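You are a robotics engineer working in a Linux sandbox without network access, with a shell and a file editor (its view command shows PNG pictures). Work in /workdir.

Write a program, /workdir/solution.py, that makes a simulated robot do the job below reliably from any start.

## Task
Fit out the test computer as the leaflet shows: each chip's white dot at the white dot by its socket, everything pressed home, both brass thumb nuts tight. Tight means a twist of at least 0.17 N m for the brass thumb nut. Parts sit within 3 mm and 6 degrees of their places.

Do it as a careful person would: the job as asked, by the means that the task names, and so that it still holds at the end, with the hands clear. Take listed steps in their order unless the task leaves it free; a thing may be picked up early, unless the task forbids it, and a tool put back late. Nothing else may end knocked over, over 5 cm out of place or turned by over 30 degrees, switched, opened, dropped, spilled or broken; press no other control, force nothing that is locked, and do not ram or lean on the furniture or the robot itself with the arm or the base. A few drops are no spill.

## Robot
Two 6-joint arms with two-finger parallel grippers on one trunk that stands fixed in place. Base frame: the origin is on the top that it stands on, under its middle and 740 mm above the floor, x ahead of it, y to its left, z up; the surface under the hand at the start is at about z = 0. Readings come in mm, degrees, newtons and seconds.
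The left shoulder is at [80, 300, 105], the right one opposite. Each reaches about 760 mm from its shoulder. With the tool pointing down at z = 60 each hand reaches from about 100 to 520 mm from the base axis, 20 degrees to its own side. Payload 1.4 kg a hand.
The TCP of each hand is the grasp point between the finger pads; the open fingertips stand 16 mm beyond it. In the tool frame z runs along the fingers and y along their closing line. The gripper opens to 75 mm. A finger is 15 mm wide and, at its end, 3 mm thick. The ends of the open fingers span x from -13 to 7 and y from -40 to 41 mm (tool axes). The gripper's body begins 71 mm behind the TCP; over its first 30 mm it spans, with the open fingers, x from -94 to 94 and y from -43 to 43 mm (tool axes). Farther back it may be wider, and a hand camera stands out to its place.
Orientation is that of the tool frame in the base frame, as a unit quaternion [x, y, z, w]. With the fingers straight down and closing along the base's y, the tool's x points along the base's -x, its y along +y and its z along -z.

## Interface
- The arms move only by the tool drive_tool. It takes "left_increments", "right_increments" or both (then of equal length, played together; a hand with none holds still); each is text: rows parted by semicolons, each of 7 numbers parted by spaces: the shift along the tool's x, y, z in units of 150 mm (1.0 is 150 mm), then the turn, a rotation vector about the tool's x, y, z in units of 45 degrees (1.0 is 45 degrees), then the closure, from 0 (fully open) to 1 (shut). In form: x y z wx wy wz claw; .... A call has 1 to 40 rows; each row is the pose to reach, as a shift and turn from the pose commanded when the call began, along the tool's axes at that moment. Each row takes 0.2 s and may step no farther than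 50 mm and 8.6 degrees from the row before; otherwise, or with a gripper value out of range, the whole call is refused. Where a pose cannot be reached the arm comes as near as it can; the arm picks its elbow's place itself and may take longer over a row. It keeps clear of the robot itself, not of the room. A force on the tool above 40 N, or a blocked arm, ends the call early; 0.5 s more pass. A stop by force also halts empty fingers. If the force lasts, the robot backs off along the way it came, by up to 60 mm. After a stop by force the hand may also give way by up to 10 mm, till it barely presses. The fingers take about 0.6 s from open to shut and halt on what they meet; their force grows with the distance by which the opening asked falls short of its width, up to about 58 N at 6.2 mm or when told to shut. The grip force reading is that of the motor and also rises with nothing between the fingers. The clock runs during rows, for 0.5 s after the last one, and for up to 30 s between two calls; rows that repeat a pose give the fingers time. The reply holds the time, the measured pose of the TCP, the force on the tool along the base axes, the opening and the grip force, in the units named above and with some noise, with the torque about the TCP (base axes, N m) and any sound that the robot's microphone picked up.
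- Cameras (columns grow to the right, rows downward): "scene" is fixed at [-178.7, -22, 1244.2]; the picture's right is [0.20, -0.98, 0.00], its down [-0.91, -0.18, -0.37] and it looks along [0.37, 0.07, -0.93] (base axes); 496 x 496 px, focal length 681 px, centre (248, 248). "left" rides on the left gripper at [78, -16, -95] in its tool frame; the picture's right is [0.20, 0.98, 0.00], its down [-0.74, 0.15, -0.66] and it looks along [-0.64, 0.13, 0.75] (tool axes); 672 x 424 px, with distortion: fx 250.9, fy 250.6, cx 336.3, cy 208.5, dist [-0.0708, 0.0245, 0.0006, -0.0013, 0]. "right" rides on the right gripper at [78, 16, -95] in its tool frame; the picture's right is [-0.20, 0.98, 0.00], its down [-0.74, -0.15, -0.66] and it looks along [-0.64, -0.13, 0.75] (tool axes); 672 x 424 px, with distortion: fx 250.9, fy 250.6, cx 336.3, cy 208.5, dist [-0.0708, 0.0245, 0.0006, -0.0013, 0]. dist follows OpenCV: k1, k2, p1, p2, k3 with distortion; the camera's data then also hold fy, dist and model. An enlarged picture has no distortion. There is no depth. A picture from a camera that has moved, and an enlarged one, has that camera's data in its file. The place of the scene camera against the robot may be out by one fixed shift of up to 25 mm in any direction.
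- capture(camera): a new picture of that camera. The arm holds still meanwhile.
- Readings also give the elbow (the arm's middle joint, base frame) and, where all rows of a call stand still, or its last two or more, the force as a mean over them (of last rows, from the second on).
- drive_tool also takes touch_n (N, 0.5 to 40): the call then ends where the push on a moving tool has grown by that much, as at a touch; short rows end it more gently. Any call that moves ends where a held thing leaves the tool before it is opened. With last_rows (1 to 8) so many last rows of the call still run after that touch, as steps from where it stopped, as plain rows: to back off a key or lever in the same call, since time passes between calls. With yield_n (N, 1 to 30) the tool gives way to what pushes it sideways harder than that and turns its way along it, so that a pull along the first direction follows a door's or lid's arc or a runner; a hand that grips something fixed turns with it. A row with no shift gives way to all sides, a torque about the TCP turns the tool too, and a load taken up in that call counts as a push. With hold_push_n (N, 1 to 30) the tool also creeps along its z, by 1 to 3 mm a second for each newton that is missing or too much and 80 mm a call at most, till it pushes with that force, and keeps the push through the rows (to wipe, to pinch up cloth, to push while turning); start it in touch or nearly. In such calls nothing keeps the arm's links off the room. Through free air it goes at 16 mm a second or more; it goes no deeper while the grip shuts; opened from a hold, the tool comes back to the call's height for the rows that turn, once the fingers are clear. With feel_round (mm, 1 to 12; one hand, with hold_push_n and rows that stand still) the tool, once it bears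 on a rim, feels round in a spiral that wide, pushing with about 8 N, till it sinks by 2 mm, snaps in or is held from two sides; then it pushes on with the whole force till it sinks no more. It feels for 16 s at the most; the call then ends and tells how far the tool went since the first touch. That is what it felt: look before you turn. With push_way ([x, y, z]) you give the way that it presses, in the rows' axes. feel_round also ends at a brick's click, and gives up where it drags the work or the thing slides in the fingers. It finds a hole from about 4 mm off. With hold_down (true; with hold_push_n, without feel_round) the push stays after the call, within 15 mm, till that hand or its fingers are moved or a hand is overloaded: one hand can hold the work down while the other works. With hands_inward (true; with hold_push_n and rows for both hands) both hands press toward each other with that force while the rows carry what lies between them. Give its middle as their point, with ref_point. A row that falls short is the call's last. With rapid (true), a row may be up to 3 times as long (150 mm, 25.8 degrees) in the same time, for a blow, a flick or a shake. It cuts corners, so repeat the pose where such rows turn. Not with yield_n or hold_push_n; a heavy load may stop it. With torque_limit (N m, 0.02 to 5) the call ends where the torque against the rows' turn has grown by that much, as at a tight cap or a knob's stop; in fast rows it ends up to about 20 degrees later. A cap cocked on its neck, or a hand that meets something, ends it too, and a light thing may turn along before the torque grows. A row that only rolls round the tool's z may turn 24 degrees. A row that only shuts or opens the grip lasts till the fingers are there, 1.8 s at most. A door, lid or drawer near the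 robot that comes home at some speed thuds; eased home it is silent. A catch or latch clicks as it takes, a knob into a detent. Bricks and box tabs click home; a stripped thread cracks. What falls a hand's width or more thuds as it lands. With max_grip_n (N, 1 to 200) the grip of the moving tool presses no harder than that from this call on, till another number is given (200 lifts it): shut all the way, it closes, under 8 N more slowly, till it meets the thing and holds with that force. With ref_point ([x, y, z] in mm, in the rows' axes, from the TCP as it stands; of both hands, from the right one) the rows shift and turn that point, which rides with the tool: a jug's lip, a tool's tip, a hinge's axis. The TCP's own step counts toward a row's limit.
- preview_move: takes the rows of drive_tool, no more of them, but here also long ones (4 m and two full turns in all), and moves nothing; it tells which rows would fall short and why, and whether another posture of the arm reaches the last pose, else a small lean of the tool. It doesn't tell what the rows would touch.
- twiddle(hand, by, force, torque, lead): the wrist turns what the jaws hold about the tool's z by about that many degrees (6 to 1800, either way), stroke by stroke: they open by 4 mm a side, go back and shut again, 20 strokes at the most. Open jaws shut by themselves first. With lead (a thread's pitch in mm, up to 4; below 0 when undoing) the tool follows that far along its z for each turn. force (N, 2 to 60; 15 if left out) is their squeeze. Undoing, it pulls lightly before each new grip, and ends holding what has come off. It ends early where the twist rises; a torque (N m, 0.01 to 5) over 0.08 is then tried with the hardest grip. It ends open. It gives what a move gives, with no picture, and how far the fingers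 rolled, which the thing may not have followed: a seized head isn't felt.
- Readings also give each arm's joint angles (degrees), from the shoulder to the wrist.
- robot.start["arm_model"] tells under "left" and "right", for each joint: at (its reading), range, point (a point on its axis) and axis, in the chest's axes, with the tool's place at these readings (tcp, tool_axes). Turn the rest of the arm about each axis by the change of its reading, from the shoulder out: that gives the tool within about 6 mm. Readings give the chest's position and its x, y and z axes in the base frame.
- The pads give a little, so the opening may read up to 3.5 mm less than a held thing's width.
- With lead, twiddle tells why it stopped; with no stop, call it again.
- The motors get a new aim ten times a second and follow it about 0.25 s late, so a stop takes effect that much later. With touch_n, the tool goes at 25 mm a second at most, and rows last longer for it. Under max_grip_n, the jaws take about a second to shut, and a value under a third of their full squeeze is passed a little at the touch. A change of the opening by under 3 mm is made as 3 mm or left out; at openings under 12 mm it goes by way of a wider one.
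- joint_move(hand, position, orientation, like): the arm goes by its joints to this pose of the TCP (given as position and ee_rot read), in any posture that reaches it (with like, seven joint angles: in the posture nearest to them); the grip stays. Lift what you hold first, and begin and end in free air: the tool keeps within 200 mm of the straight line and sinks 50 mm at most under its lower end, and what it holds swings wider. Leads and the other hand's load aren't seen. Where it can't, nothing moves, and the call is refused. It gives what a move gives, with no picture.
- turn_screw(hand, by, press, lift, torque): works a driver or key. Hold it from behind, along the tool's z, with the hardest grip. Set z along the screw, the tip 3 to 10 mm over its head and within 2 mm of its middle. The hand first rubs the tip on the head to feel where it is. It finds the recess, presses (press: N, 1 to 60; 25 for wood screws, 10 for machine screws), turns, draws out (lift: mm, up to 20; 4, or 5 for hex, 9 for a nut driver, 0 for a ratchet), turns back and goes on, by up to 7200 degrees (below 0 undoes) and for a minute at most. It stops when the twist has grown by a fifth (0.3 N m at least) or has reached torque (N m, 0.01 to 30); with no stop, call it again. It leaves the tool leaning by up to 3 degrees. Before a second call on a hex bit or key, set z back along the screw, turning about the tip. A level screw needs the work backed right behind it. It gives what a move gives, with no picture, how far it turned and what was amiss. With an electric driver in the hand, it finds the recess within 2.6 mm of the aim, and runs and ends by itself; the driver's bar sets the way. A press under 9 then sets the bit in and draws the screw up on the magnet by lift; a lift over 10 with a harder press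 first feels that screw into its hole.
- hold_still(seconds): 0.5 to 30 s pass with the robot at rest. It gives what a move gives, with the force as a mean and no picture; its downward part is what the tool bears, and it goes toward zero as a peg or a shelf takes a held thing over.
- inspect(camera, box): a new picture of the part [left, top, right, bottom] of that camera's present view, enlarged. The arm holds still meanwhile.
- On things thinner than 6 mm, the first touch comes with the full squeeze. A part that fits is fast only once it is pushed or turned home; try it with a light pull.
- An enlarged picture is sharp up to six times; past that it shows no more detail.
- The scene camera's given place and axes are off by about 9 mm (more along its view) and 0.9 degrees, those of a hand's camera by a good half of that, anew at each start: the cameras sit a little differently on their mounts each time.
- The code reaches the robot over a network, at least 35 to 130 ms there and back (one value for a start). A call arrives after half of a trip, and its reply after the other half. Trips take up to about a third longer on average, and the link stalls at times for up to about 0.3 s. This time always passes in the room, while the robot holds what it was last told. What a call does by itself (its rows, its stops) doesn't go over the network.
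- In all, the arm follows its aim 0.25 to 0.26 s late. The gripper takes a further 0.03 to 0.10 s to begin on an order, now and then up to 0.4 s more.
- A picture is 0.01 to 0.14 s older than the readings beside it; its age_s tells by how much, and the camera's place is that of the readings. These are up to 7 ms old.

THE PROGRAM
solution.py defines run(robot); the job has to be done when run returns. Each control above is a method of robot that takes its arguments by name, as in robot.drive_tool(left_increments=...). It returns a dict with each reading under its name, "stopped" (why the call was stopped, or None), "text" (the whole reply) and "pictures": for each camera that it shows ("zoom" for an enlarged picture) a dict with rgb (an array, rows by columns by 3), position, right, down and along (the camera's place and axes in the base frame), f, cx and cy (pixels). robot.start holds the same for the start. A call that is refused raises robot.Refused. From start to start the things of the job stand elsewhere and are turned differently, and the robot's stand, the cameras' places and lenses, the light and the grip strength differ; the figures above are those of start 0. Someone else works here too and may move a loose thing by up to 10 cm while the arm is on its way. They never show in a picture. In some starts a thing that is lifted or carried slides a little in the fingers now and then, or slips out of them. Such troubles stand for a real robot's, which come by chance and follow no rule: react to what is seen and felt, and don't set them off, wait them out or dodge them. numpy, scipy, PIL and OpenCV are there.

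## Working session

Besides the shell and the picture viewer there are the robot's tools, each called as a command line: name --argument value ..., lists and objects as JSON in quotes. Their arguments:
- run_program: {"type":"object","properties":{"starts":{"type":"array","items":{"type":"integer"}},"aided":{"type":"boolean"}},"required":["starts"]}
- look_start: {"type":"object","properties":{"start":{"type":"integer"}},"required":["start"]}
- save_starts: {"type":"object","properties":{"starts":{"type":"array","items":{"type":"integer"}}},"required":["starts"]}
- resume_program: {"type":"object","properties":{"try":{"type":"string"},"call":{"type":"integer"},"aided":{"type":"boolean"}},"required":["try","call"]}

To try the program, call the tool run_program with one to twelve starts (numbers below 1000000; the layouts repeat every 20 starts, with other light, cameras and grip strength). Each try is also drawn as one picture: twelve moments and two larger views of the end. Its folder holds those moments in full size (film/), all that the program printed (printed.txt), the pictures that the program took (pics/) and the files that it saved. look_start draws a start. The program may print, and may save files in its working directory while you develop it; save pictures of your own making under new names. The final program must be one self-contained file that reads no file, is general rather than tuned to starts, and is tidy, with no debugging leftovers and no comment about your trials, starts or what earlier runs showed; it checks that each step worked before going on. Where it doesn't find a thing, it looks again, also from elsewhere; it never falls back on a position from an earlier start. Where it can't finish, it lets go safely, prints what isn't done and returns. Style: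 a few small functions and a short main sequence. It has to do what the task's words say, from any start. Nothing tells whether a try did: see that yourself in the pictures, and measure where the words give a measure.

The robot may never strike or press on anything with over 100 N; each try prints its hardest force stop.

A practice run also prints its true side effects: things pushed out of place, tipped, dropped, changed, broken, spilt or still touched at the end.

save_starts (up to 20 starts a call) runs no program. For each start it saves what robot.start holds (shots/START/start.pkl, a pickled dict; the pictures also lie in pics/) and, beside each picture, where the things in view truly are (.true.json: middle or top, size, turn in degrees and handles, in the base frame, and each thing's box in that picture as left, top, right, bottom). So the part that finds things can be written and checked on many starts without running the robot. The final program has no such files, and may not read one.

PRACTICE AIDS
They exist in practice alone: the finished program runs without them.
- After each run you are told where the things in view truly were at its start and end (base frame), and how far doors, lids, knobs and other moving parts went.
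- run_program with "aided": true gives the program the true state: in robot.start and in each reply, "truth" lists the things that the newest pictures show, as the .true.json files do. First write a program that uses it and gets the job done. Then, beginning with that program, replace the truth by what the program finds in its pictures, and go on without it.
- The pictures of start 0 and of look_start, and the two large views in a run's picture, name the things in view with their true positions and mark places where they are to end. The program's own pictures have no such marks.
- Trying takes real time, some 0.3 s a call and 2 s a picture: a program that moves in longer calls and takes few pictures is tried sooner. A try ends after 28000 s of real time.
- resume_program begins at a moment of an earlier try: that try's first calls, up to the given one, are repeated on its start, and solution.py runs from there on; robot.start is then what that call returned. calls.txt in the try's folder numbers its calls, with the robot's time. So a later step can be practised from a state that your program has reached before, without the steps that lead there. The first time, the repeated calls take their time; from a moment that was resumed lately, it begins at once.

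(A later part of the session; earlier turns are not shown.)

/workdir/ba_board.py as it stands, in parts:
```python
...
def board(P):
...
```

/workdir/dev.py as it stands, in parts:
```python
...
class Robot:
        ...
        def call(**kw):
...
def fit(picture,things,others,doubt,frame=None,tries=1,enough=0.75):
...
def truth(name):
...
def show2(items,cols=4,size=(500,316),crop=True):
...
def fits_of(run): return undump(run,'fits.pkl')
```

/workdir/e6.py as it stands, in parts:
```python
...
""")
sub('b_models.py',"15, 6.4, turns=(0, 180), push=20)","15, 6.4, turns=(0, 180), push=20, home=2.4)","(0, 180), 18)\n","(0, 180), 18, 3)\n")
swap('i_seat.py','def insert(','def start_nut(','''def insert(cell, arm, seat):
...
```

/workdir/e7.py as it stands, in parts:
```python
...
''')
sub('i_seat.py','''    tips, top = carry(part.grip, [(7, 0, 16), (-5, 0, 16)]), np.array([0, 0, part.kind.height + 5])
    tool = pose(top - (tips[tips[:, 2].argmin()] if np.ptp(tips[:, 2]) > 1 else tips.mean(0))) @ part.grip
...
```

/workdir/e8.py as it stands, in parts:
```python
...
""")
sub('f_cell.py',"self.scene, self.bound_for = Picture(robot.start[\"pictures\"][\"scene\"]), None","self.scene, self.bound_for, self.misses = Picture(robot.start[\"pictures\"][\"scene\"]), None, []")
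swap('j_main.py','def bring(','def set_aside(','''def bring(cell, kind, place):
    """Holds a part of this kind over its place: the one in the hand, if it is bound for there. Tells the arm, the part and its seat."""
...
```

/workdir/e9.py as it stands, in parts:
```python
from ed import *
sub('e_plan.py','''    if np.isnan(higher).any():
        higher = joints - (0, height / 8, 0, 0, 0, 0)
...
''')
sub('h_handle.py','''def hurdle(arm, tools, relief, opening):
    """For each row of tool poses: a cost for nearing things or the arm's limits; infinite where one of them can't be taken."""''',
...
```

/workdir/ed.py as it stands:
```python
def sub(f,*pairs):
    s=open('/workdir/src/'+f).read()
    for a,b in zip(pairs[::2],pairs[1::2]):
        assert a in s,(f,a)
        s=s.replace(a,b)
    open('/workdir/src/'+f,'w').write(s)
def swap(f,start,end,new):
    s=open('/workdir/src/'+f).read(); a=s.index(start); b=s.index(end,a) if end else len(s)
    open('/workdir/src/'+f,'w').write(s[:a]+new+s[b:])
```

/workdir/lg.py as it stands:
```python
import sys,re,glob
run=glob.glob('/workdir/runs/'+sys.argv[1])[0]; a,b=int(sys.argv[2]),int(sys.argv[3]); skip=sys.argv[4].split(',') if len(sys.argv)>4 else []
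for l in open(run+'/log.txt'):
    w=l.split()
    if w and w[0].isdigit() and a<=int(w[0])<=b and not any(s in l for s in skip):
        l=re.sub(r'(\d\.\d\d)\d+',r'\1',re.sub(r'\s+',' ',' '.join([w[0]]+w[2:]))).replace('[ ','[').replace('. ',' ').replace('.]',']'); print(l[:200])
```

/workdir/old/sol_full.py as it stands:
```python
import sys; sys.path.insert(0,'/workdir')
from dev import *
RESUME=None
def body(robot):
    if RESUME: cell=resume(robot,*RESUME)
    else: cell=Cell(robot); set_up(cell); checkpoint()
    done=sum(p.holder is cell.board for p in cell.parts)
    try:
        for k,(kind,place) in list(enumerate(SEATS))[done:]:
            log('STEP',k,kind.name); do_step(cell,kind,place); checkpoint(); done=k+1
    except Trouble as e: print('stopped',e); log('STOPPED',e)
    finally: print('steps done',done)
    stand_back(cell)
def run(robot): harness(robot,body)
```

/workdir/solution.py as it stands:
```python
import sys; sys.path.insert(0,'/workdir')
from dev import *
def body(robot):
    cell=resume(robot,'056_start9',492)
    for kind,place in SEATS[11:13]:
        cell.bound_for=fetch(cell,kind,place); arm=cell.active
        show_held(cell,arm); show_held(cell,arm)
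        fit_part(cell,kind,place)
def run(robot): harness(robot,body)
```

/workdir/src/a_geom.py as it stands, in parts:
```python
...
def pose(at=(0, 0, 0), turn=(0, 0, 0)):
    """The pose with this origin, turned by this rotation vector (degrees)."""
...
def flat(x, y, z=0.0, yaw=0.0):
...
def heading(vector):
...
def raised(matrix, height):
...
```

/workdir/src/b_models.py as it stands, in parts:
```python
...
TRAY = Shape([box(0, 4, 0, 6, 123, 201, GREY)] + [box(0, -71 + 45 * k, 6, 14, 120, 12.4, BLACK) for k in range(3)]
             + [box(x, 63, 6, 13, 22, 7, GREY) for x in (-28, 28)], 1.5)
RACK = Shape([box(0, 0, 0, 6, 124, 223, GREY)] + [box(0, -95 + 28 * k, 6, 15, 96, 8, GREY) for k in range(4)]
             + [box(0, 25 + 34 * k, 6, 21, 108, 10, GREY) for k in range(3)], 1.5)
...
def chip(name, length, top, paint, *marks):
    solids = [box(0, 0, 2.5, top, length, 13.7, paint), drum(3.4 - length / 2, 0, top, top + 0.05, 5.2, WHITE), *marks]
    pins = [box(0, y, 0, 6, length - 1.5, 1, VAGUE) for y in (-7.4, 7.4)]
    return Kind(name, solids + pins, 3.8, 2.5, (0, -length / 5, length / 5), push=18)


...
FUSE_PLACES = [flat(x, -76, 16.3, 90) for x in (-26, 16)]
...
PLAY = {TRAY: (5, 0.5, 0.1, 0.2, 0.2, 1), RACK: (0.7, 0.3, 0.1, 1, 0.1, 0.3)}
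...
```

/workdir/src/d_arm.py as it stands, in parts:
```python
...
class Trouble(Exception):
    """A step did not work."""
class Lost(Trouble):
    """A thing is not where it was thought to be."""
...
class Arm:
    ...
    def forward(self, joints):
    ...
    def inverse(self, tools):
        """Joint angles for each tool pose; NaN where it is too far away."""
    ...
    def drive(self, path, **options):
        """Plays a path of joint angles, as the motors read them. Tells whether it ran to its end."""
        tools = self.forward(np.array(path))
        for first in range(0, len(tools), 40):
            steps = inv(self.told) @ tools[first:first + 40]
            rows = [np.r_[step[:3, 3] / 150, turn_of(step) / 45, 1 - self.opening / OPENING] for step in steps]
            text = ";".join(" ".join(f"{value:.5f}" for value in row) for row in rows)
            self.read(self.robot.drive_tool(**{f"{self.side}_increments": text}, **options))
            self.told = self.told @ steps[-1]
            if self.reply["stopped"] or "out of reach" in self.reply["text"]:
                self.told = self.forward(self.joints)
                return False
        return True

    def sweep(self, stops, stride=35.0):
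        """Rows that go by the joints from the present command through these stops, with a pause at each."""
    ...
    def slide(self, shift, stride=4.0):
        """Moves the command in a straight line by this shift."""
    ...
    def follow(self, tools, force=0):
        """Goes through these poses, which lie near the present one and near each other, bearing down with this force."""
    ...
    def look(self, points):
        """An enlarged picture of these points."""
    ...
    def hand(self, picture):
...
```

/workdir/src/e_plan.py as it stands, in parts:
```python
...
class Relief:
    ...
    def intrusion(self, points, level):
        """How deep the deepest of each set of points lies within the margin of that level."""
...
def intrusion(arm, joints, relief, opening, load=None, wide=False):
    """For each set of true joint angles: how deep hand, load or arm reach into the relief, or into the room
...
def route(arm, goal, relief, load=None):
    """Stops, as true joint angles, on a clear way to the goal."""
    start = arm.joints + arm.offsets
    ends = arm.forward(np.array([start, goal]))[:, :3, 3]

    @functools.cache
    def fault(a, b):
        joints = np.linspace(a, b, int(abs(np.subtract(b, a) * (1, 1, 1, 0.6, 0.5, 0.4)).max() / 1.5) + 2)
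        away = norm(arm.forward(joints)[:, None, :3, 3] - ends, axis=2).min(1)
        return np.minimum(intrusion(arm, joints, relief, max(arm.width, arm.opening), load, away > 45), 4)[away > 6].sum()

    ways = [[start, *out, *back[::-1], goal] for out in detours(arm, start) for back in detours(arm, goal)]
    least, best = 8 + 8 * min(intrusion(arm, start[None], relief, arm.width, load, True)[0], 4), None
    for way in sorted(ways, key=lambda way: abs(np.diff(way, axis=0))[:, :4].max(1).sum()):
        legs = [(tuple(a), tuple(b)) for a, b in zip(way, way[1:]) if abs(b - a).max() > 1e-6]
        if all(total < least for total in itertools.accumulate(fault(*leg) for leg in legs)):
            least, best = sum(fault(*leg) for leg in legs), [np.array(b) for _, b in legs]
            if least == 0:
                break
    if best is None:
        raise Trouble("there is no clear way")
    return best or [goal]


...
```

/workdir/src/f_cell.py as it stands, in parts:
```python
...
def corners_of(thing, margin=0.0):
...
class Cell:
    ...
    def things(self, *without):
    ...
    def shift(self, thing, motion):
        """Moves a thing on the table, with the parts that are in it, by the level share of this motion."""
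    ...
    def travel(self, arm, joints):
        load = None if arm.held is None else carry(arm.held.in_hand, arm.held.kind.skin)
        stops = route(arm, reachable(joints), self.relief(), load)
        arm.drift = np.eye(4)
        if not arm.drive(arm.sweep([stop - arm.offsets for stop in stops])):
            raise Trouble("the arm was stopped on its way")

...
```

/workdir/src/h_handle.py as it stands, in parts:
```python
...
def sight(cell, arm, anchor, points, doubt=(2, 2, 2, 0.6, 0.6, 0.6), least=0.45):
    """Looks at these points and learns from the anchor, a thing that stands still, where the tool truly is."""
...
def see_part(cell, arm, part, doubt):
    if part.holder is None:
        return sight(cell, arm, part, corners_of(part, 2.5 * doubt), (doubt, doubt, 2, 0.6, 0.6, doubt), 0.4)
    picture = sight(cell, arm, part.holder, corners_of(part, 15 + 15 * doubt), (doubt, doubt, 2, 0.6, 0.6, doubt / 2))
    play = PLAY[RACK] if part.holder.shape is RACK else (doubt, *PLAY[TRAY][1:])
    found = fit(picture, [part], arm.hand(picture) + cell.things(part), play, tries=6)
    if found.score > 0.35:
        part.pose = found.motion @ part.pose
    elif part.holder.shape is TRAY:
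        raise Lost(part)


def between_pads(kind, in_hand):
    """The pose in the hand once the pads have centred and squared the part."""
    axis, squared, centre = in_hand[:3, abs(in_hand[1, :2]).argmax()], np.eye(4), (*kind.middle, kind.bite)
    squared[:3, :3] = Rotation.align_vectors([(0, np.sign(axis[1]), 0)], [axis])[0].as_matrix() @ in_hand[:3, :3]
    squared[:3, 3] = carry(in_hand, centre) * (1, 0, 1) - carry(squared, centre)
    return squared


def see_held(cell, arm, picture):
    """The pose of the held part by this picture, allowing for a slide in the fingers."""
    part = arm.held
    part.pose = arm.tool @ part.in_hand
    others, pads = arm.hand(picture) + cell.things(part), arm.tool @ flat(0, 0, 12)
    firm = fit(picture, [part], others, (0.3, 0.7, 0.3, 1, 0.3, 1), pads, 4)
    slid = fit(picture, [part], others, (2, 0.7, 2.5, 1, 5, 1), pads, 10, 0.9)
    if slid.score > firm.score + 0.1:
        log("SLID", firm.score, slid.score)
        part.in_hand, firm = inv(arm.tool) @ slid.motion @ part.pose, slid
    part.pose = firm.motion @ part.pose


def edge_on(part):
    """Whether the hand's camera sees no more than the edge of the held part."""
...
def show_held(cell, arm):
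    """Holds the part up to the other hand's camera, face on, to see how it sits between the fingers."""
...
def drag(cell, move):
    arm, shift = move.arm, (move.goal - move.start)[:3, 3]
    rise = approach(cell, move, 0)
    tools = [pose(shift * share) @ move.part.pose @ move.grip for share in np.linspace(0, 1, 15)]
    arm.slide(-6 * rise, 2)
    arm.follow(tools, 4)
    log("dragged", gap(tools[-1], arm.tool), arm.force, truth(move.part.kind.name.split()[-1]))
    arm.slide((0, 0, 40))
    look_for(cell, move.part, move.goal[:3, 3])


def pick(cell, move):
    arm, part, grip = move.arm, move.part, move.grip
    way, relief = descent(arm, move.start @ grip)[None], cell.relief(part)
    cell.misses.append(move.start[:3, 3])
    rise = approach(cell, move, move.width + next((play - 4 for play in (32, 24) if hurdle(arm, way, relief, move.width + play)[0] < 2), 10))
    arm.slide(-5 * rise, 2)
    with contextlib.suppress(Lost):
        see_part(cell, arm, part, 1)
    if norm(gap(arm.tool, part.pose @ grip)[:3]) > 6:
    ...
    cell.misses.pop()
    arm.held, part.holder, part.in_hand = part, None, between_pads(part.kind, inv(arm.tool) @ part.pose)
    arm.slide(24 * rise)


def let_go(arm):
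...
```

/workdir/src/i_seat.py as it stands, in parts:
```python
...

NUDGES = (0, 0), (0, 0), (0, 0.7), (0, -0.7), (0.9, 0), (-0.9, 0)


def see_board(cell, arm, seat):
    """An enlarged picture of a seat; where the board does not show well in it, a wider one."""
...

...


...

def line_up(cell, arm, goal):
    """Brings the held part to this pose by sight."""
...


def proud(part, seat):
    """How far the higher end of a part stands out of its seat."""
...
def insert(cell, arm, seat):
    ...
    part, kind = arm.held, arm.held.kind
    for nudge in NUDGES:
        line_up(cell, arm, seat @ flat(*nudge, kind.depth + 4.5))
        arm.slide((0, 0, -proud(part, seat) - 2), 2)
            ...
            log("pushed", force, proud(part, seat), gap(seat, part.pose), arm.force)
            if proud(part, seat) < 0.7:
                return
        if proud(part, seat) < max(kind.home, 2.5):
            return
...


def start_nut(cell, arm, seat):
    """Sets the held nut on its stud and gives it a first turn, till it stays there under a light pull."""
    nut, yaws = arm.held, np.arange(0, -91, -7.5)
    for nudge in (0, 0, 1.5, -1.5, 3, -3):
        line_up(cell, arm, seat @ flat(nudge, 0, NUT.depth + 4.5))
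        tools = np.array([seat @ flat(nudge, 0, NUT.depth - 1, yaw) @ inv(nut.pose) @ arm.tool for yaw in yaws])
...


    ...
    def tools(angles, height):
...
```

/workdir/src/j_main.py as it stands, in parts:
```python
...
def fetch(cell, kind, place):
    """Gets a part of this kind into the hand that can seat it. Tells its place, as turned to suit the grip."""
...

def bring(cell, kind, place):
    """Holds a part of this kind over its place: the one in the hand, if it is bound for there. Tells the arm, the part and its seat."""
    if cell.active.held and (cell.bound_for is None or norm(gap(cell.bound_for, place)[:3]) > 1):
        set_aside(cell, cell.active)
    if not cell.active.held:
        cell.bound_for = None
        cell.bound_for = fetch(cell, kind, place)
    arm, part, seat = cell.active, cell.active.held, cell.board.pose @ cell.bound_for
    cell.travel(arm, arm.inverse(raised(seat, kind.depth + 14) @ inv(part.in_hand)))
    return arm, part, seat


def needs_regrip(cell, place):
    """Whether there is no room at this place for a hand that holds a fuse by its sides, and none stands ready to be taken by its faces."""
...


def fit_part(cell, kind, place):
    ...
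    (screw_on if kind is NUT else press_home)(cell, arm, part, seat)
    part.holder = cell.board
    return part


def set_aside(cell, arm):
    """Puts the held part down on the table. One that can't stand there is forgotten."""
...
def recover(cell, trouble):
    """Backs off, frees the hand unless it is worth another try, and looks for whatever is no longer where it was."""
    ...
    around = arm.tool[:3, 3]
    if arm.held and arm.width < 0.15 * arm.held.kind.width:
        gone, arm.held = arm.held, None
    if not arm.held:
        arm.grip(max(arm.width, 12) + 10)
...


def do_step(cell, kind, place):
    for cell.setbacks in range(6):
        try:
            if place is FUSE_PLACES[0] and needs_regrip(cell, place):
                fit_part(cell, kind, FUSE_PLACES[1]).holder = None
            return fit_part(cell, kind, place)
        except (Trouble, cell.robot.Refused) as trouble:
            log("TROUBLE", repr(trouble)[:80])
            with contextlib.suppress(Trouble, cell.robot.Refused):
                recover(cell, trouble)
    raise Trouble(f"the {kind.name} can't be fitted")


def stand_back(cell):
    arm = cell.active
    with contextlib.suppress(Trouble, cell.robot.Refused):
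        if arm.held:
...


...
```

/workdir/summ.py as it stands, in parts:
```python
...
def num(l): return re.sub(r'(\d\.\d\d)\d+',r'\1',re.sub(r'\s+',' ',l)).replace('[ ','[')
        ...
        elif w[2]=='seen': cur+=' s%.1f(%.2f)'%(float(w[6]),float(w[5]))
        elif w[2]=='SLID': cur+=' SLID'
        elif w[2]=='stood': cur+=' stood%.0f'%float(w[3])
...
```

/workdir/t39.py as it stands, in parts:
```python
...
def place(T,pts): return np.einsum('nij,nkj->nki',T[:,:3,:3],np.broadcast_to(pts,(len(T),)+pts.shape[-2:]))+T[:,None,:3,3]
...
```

View /workdir/v/a.png

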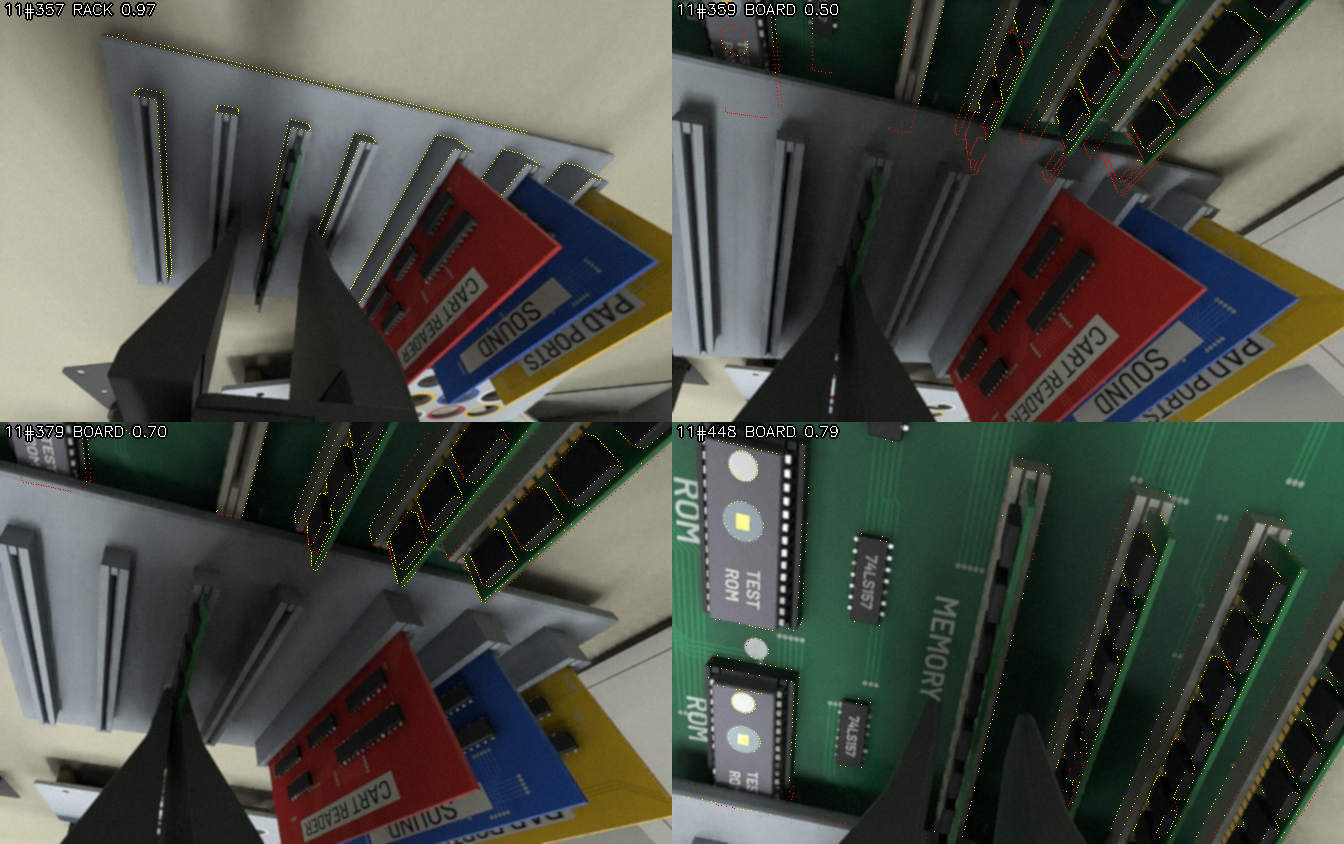

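```bash
cd /workdir && python lg.py 056_start0 1371 1475 "fit#,held " | cut -c1-190 | head -42; python -c "
from dev import *
F=fits_of('/workdir/runs/056_start0')
I=[i for i,f in enumerate(F) if f['by']=='see_held' and f['pic'].call[0]>1371 and f['doubt'][0]<1]
print([(i,F[i]['pic'].call[0]) for i in I][:40])
show2([('056_start0',i) for i in [I[2],I[3],I[5],I[6],I[11],I[-1]]],3,(500,400),True)"
```

```text
1371 CHECKPOINT
1371 STEP 17 thumb nut
1371 MOVE thumb nut right True grip 4.01 [452.71 -126.36 -0.14 0.16 0.06 17.76] [-133.63 208.75] tilt -29.99 [-1.94 0 21.86]
1383 gripped [-0.91 0 0.71 0 -0.35 0 ] 20.9
1386 miss [2.3 7.97 1.13 2.71 -1.28 0.27] in hand [0.09 -0.05 -0.18 -0.13 -0.07 0.11]
1391 miss [1.06 -0.76 2.23 0.1 -0.01 -0.15] in hand [0.71 0.07 -0.22 -0.04 -0.23 0.21]
1396 miss [0.18 -0.34 0.28 -0.12 -0.08 0.23] in hand [0.63 -0.04 -0.37 -0.12 -0.01 0.13]
1400 pushed -4 10.51 [-0.55 0.1 10.2 -1.56 0.85 -89.88] []
1402 miss [2.15 1.33 -6.58 0.15 0.32 -0.03] in hand [1.15 -0.21 -0.72 -0.07 0.29 0.24]
1406 miss [0.26 -0.06 -0.15 0.15 0.29 0.12] in hand [0.69 -0.21 -0.39 0.05 -0.01 0.21]
1410 pushed -4 8.56 [-0.12 -0.34 8.27 -1.3 1.19 -90.17] []
1412 miss [0.83 2.41 -8.51 -0.03 0.29 0.16] in hand [0.6 -0.31 -0.53 -0.07 0.33 0.15]
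1416 miss [-1.07 0.56 0.12 0.09 0.26 -0.01] in hand [0.97 -0.27 -0.74 0.04 -0 0.19]
1421 SLID 0.75 0.89
1421 miss [0.62 2.15 -0.85 0.14 0.08 0.34] in hand [0 0 0 -0 -0 -0]
1425 miss [0.06 0.6 0.68 0.04 -0.34 0.1 ] in hand [-0.24 -0.04 0.16 -0.15 0.27 -0.09]
1429 pushed -4 17.43 [-0.01 2.46 17.3 -0.6 0.64 -89.96] []
1431 miss [1.25 -1.65 -7.52 -0.11 0.9 0.09] in hand [0.31 -0.07 -0.1 -0.14 0.22 0.1 ]
1436 miss [0.6 -0.23 -0.14 0.12 0.24 0.2 ] in hand [-0.06 -0.03 0.08 0.02 -0.16 -0.09]
1439 miss [-0.38 -0.25 -0.19 0.09 0.3 -0.13] in hand [0.09 -0.02 0.04 0.04 -0.21 -0.05]
1443 pushed -4 15.80 [0.5 -0.52 15.68 -0.27 1.19 -89.71] []
1445 miss [0.64 4.88 -5.26 0.3 0.18 0.42] in hand [0.07 -0.06 -0.06 -0.02 -0.01 -0.04]
1448 miss [0.1 0.38 1.28 0.1 -0.08 -0.16] in hand [0.05 -0.02 -0.17 -0.04 -0.03 -0.06]
1452 pushed -4 13.51 [-1.3 2.91 13.32 -1.21 -0.02 -90.22] []
1454 miss [4.75 -3.55 -7.58 -0.28 0.34 0.25] in hand [0.13 -0.41 -0.52 -0.01 -0.25 -0.04]
1459 miss [0.11 -0.29 1.55 -0.06 -0.11 0.06] in hand [0.17 -0.26 -0.44 0.01 -0.18 -0.07]
1463 pushed -4 7.42 [-1.59 -0.68 7.09 -1.74 0.78 -90.08] []
1465 stroke -127.5 15.0
1467 seen at seat 0.82 -0.07 [-0.15 -0.12 -0.11 -0.13 -0.15 -0 ]
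1471 ran 5.42 21.2 0.03 []
1474 seen at seat 0.88 -0.48 [-0.54 -0.43 -0.51 -0.06 -0.22 -0 ]
[(881, 1386), (884, 1391), (887, 1396), (890, 1400), (893, 1402), (896, 1406), (899, 1410), (902, 1412), (905, 1416), (908, 1421), (911, 1425), (914, 1429), (917, 1431), (920, 1436), (923, 1439), (926, 1443), (929, 1445), (932, 1448), (935, 1452), (938, 1454), (941, 1459), (944, 1463)]
```

View /workdir/v/a.png

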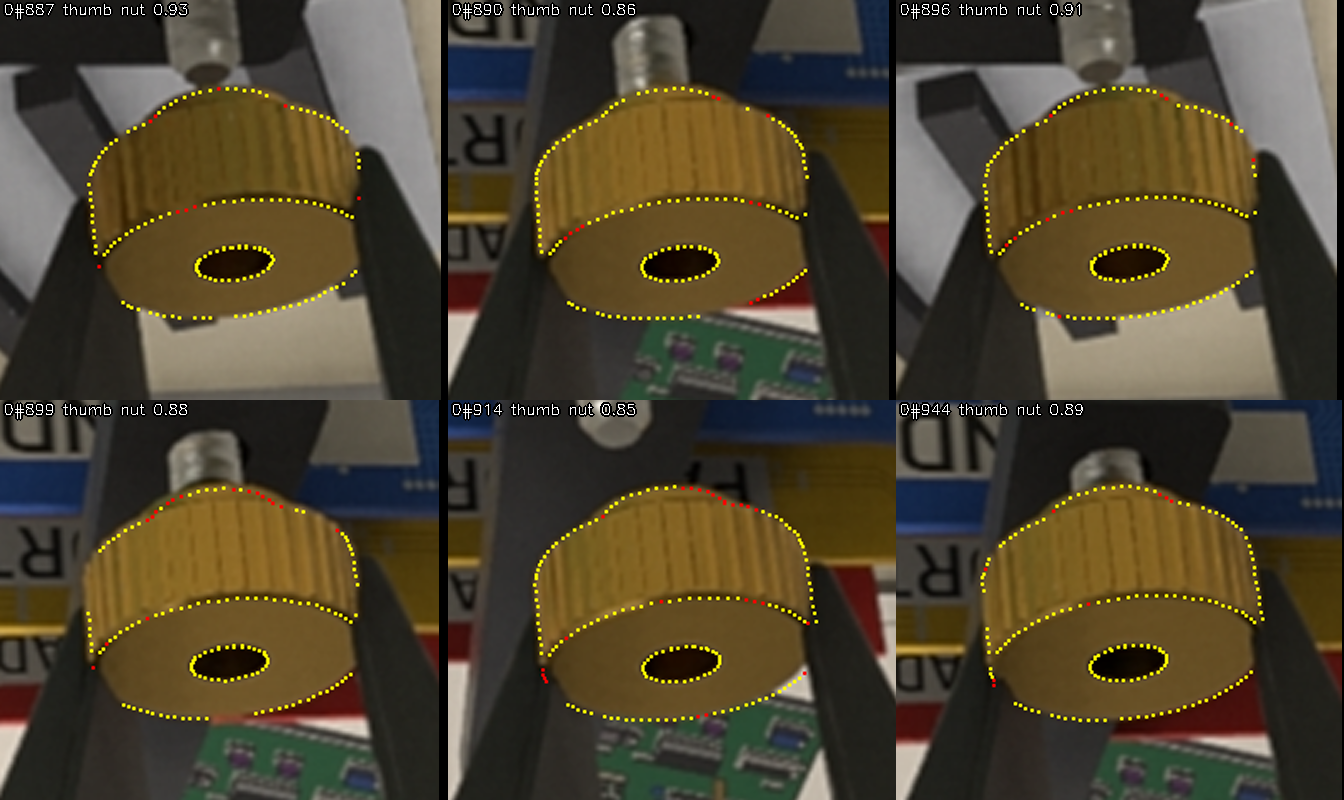

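```bash
cd /workdir && cat > e1.py <<'E'
from ed import *
sub('b_models.py','3.8, 2.5, (0, -length / 5, length / 5), push=18)','3.8, 2.5, (0, -length / 5, length / 5), push=18, home=1.8)')
sub('d_arm.py','''            self.told = self.told @ steps[-1]
            if self.reply["stopped"] or "out of reach" in self.reply["text"]:
                self.told = self.forward(self.joints)
                return False
        return True
''','''            stopped = self.reply["stopped"] or "out of reach" in self.reply["text"]
            self.told = self.forward(self.joints) if stopped else self.told @ steps[-1]
            if self.held and self.width < 0.15 * self.held.kind.width:
                part, self.held = self.held, None
                raise Lost(part)
            if stopped:
                return False
        return True
''')
sub('e_plan.py','''        return np.minimum(intrusion(arm, joints, relief, max(arm.width, arm.opening), load, away > 45), 4)[away > 6].sum()
''','''        near = np.minimum(intrusion(arm, joints, relief, opening, load, away > 45), 4)[away > 6].sum()
        return near and near / 20 + np.minimum(intrusion(arm, joints, relief, opening, load), 4)[away > 6].sum()
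''','''    start = arm.joints + arm.offsets
    ends''','''    start, opening = arm.joints + arm.offsets, max(arm.width, arm.opening)
    ends''','''    least, best = 8 + 8 * min(intrusion(arm, start[None], relief, arm.width, load, True)[0], 4), None''',
'''    least, best = 8 + 8 * min(intrusion(arm, start[None], relief, arm.width, load)[0], 4), None''')
sub('f_cell.py','''        if not arm.drive(arm.sweep([stop - arm.offsets for stop in stops])):
''','''        if not arm.drive(arm.sweep([stop - arm.offsets for stop in stops])) or norm(gap(arm.tool, arm.forward(joints))[:3]) > 25:
''')
swap('h_handle.py','''    picture = sight(cell, arm, part.holder, corners_of(part, 15 + 15''','def between_pads','''    picture = sight(cell, arm, part.holder, corners_of(part, 15 + 15 * doubt), (doubt, doubt, 2, 0.6, 0.6, doubt / 2))
    if part.holder.shape is RACK:
        part.pose = flat(*part.pose[:3, 3], heading(part.pose[:, 0]))    # held upright, it does not bind in its slot
        return
    found = fit(picture, [part], arm.hand(picture) + cell.things(part), (doubt, *PLAY[TRAY][1:]), tries=6)
    if found.score < 0.35:
        raise Lost(part)
    part.pose = found.motion @ part.pose


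''')
sub('h_handle.py','''    slid = fit(picture, [part], others, (2, 0.7, 2.5, 1, 5, 1), pads, 10, 0.9)
''','''    slid = firm if edge_on(part) else fit(picture, [part], others, (2, 0.7, 2.5, 1, 5, 1), pads, 10, 0.9)
''','''    arm.held, part.holder, part.in_hand = part, None, between_pads(part.kind, inv(arm.tool) @ part.pose)
    arm.slide(24 * rise)
''','''    arm.held, holder, part.holder, part.in_hand = part, part.holder, None, between_pads(part.kind, inv(arm.tool) @ part.pose)
    arm.slide(24 * rise)
    if holder and not stays(cell, arm, holder):
        arm.slide(-26 * rise, 2)
        let_go(arm)
        part.holder = holder
        raise Lost(holder)
''','''def pick(cell, move):''','''def stays(cell, arm, holder):
    """Whether a holder has stayed on the table as a part was lifted out of it."""
    picture = arm.look(corners_of(holder))
    found = fit(picture, [holder], arm.hand(picture) + cell.things(holder, arm.held), (2, 2, 2, 0.6, 0.6, 1), tries=4)
    return found.score > 0.5 and (found.motion @ holder.pose)[2, 3] < 8


def pick(cell, move):''')
swap('i_seat.py','NUDGES =','def see_board','''NUDGES = np.array([(0, 0), (0, 0), (1.4, 0), (-1.4, 0), (0, 0.7), (0, -0.7)])


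''')
sub('i_seat.py','''def line_up(cell, arm, goal):''','''def hover(cell, arm, seat):
    part = arm.held
    if edge_on(part):
        show_held(cell, arm)
    cell.travel(arm, arm.inverse(raised(seat, part.kind.depth + 14) @ inv(part.in_hand)))


def line_up(cell, arm, goal):''','''    for nudge in NUDGES:
        line_up(cell, arm, seat @ flat(*nudge, kind.depth + 4.5))''','''    for nudge in NUDGES[:, ::1 if kind.length > kind.width else -1]:
        hover(cell, arm, seat)
        line_up(cell, arm, seat @ flat(*nudge, kind.depth + 4.5))''','''            if proud(part, seat) < 0.7:
                return
''','''            if not 0.7 < proud(part, seat) < kind.depth - 1.5:
                break
''','''        if proud(part, seat) < max(kind.home, 2.5):''','''        if proud(part, seat) < kind.home:''',
'''    nut, yaws = arm.held, np.arange(0, -91, -7.5)
''','''    nut, yaws = arm.held, np.arange(0, -91, -7.5)
    hover(cell, arm, seat)
''','''        arm.follow(tools, 4)
        arm.follow(raised(tools[-1:], 11))
''','''        arm.follow(tools, 4)
        log("turned", gap(tools[-1], arm.tool), arm.force, truth("nut"))
        arm.follow(raised(tools[-1:], 11))
''')
swap('j_main.py','def bring(','def needs_regrip','''def bring(cell, kind, place):
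    """Has a part of this kind in hand: the one that is held, if it is bound for this place. Tells the arm, the part and its seat."""
    if cell.active.held and (cell.bound_for is None or norm(gap(cell.bound_for, place)[:3]) > 1):
        set_aside(cell, cell.active)
    if not cell.active.held:
        cell.bound_for = None
        cell.bound_for = fetch(cell, kind, place)
    return cell.active, cell.active.held, cell.board.pose @ cell.bound_for


''')
sub('j_main.py','''    part.holder = cell.board
    return part
''','''    part.holder = cell.board
    if norm(gap(seat, arm.drift @ seat)[:2]) > 5:
        arm.drift = cell.shift(cell.board, inv(arm.drift)) @ arm.drift
    return part
''','''    if arm.held and arm.width < 0.15 * arm.held.kind.width:
        gone, arm.held = arm.held, None
''','')
swap('j_main.py','def do_step(','def stand_back','''def do_step(cell, kind, place):
    trouble = None
    for cell.setbacks in range(7):
        try:
            if trouble:
                recover(cell, trouble)
            if place is FUSE_PLACES[0] and needs_regrip(cell, place):
                fit_part(cell, kind, FUSE_PLACES[1]).holder = None
            return fit_part(cell, kind, place)
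        except (Trouble, cell.robot.Refused) as caught:
            log("TROUBLE", repr(caught)[:80])
            trouble = caught
    raise Trouble(f"the {kind.name} can't be fitted ({trouble})")


''')
E
python e1.py; sed -i "s/        elif w\[2\]=='SLID': cur+=' SLID'/&\n        elif w[2]=='SHOWN': v=re.findall(r'-?\\\\d+\\\\.?\\\\d*',l.split('[')[1]); cur+=' H(%.1f,%.1f,%.1f)'%tuple(float(v[i]) for i in (0,2,4))+('?' if min(float(w[3]),float(w[4]))<.5 else '')/" summ.py; python summ.py '059*'; grep -n "home=" src/b_models.py | cut -c1-40,100-200; grep -n "'BAR'\|push=" src/b_models.py | wc -l
```

```text
== 059_start9

77:    return Kind(name, solids + pins, 
84:    return Kind(name, solids + chips,
97:            + [box(0, y, 0, 6.4, 0.7,, push=20, home=2.4)
104:              + [box(10.64 * (k - 3.3, 5.2, (0, -15, 15), push=22, home=2.5)
107:           1.5, 15, (0, -15, 15), (0
4
```

```bash
cd /workdir && python - <<'E'
from ed import *
sub('h_handle.py','''    picture = arm.look(corners_of(holder))
    found = fit(picture, [holder], arm.hand(picture) + cell.things(holder, arm.held), (2''','''    picture, arm.held.pose = arm.look(corners_of(holder)), arm.tool @ arm.held.in_hand
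    found = fit(picture, [holder], arm.hand(picture) + cell.things(holder), (2''')
E
cp old/sol_full.py solution.py; python -c "import dev"
```

```text
(no output)
```

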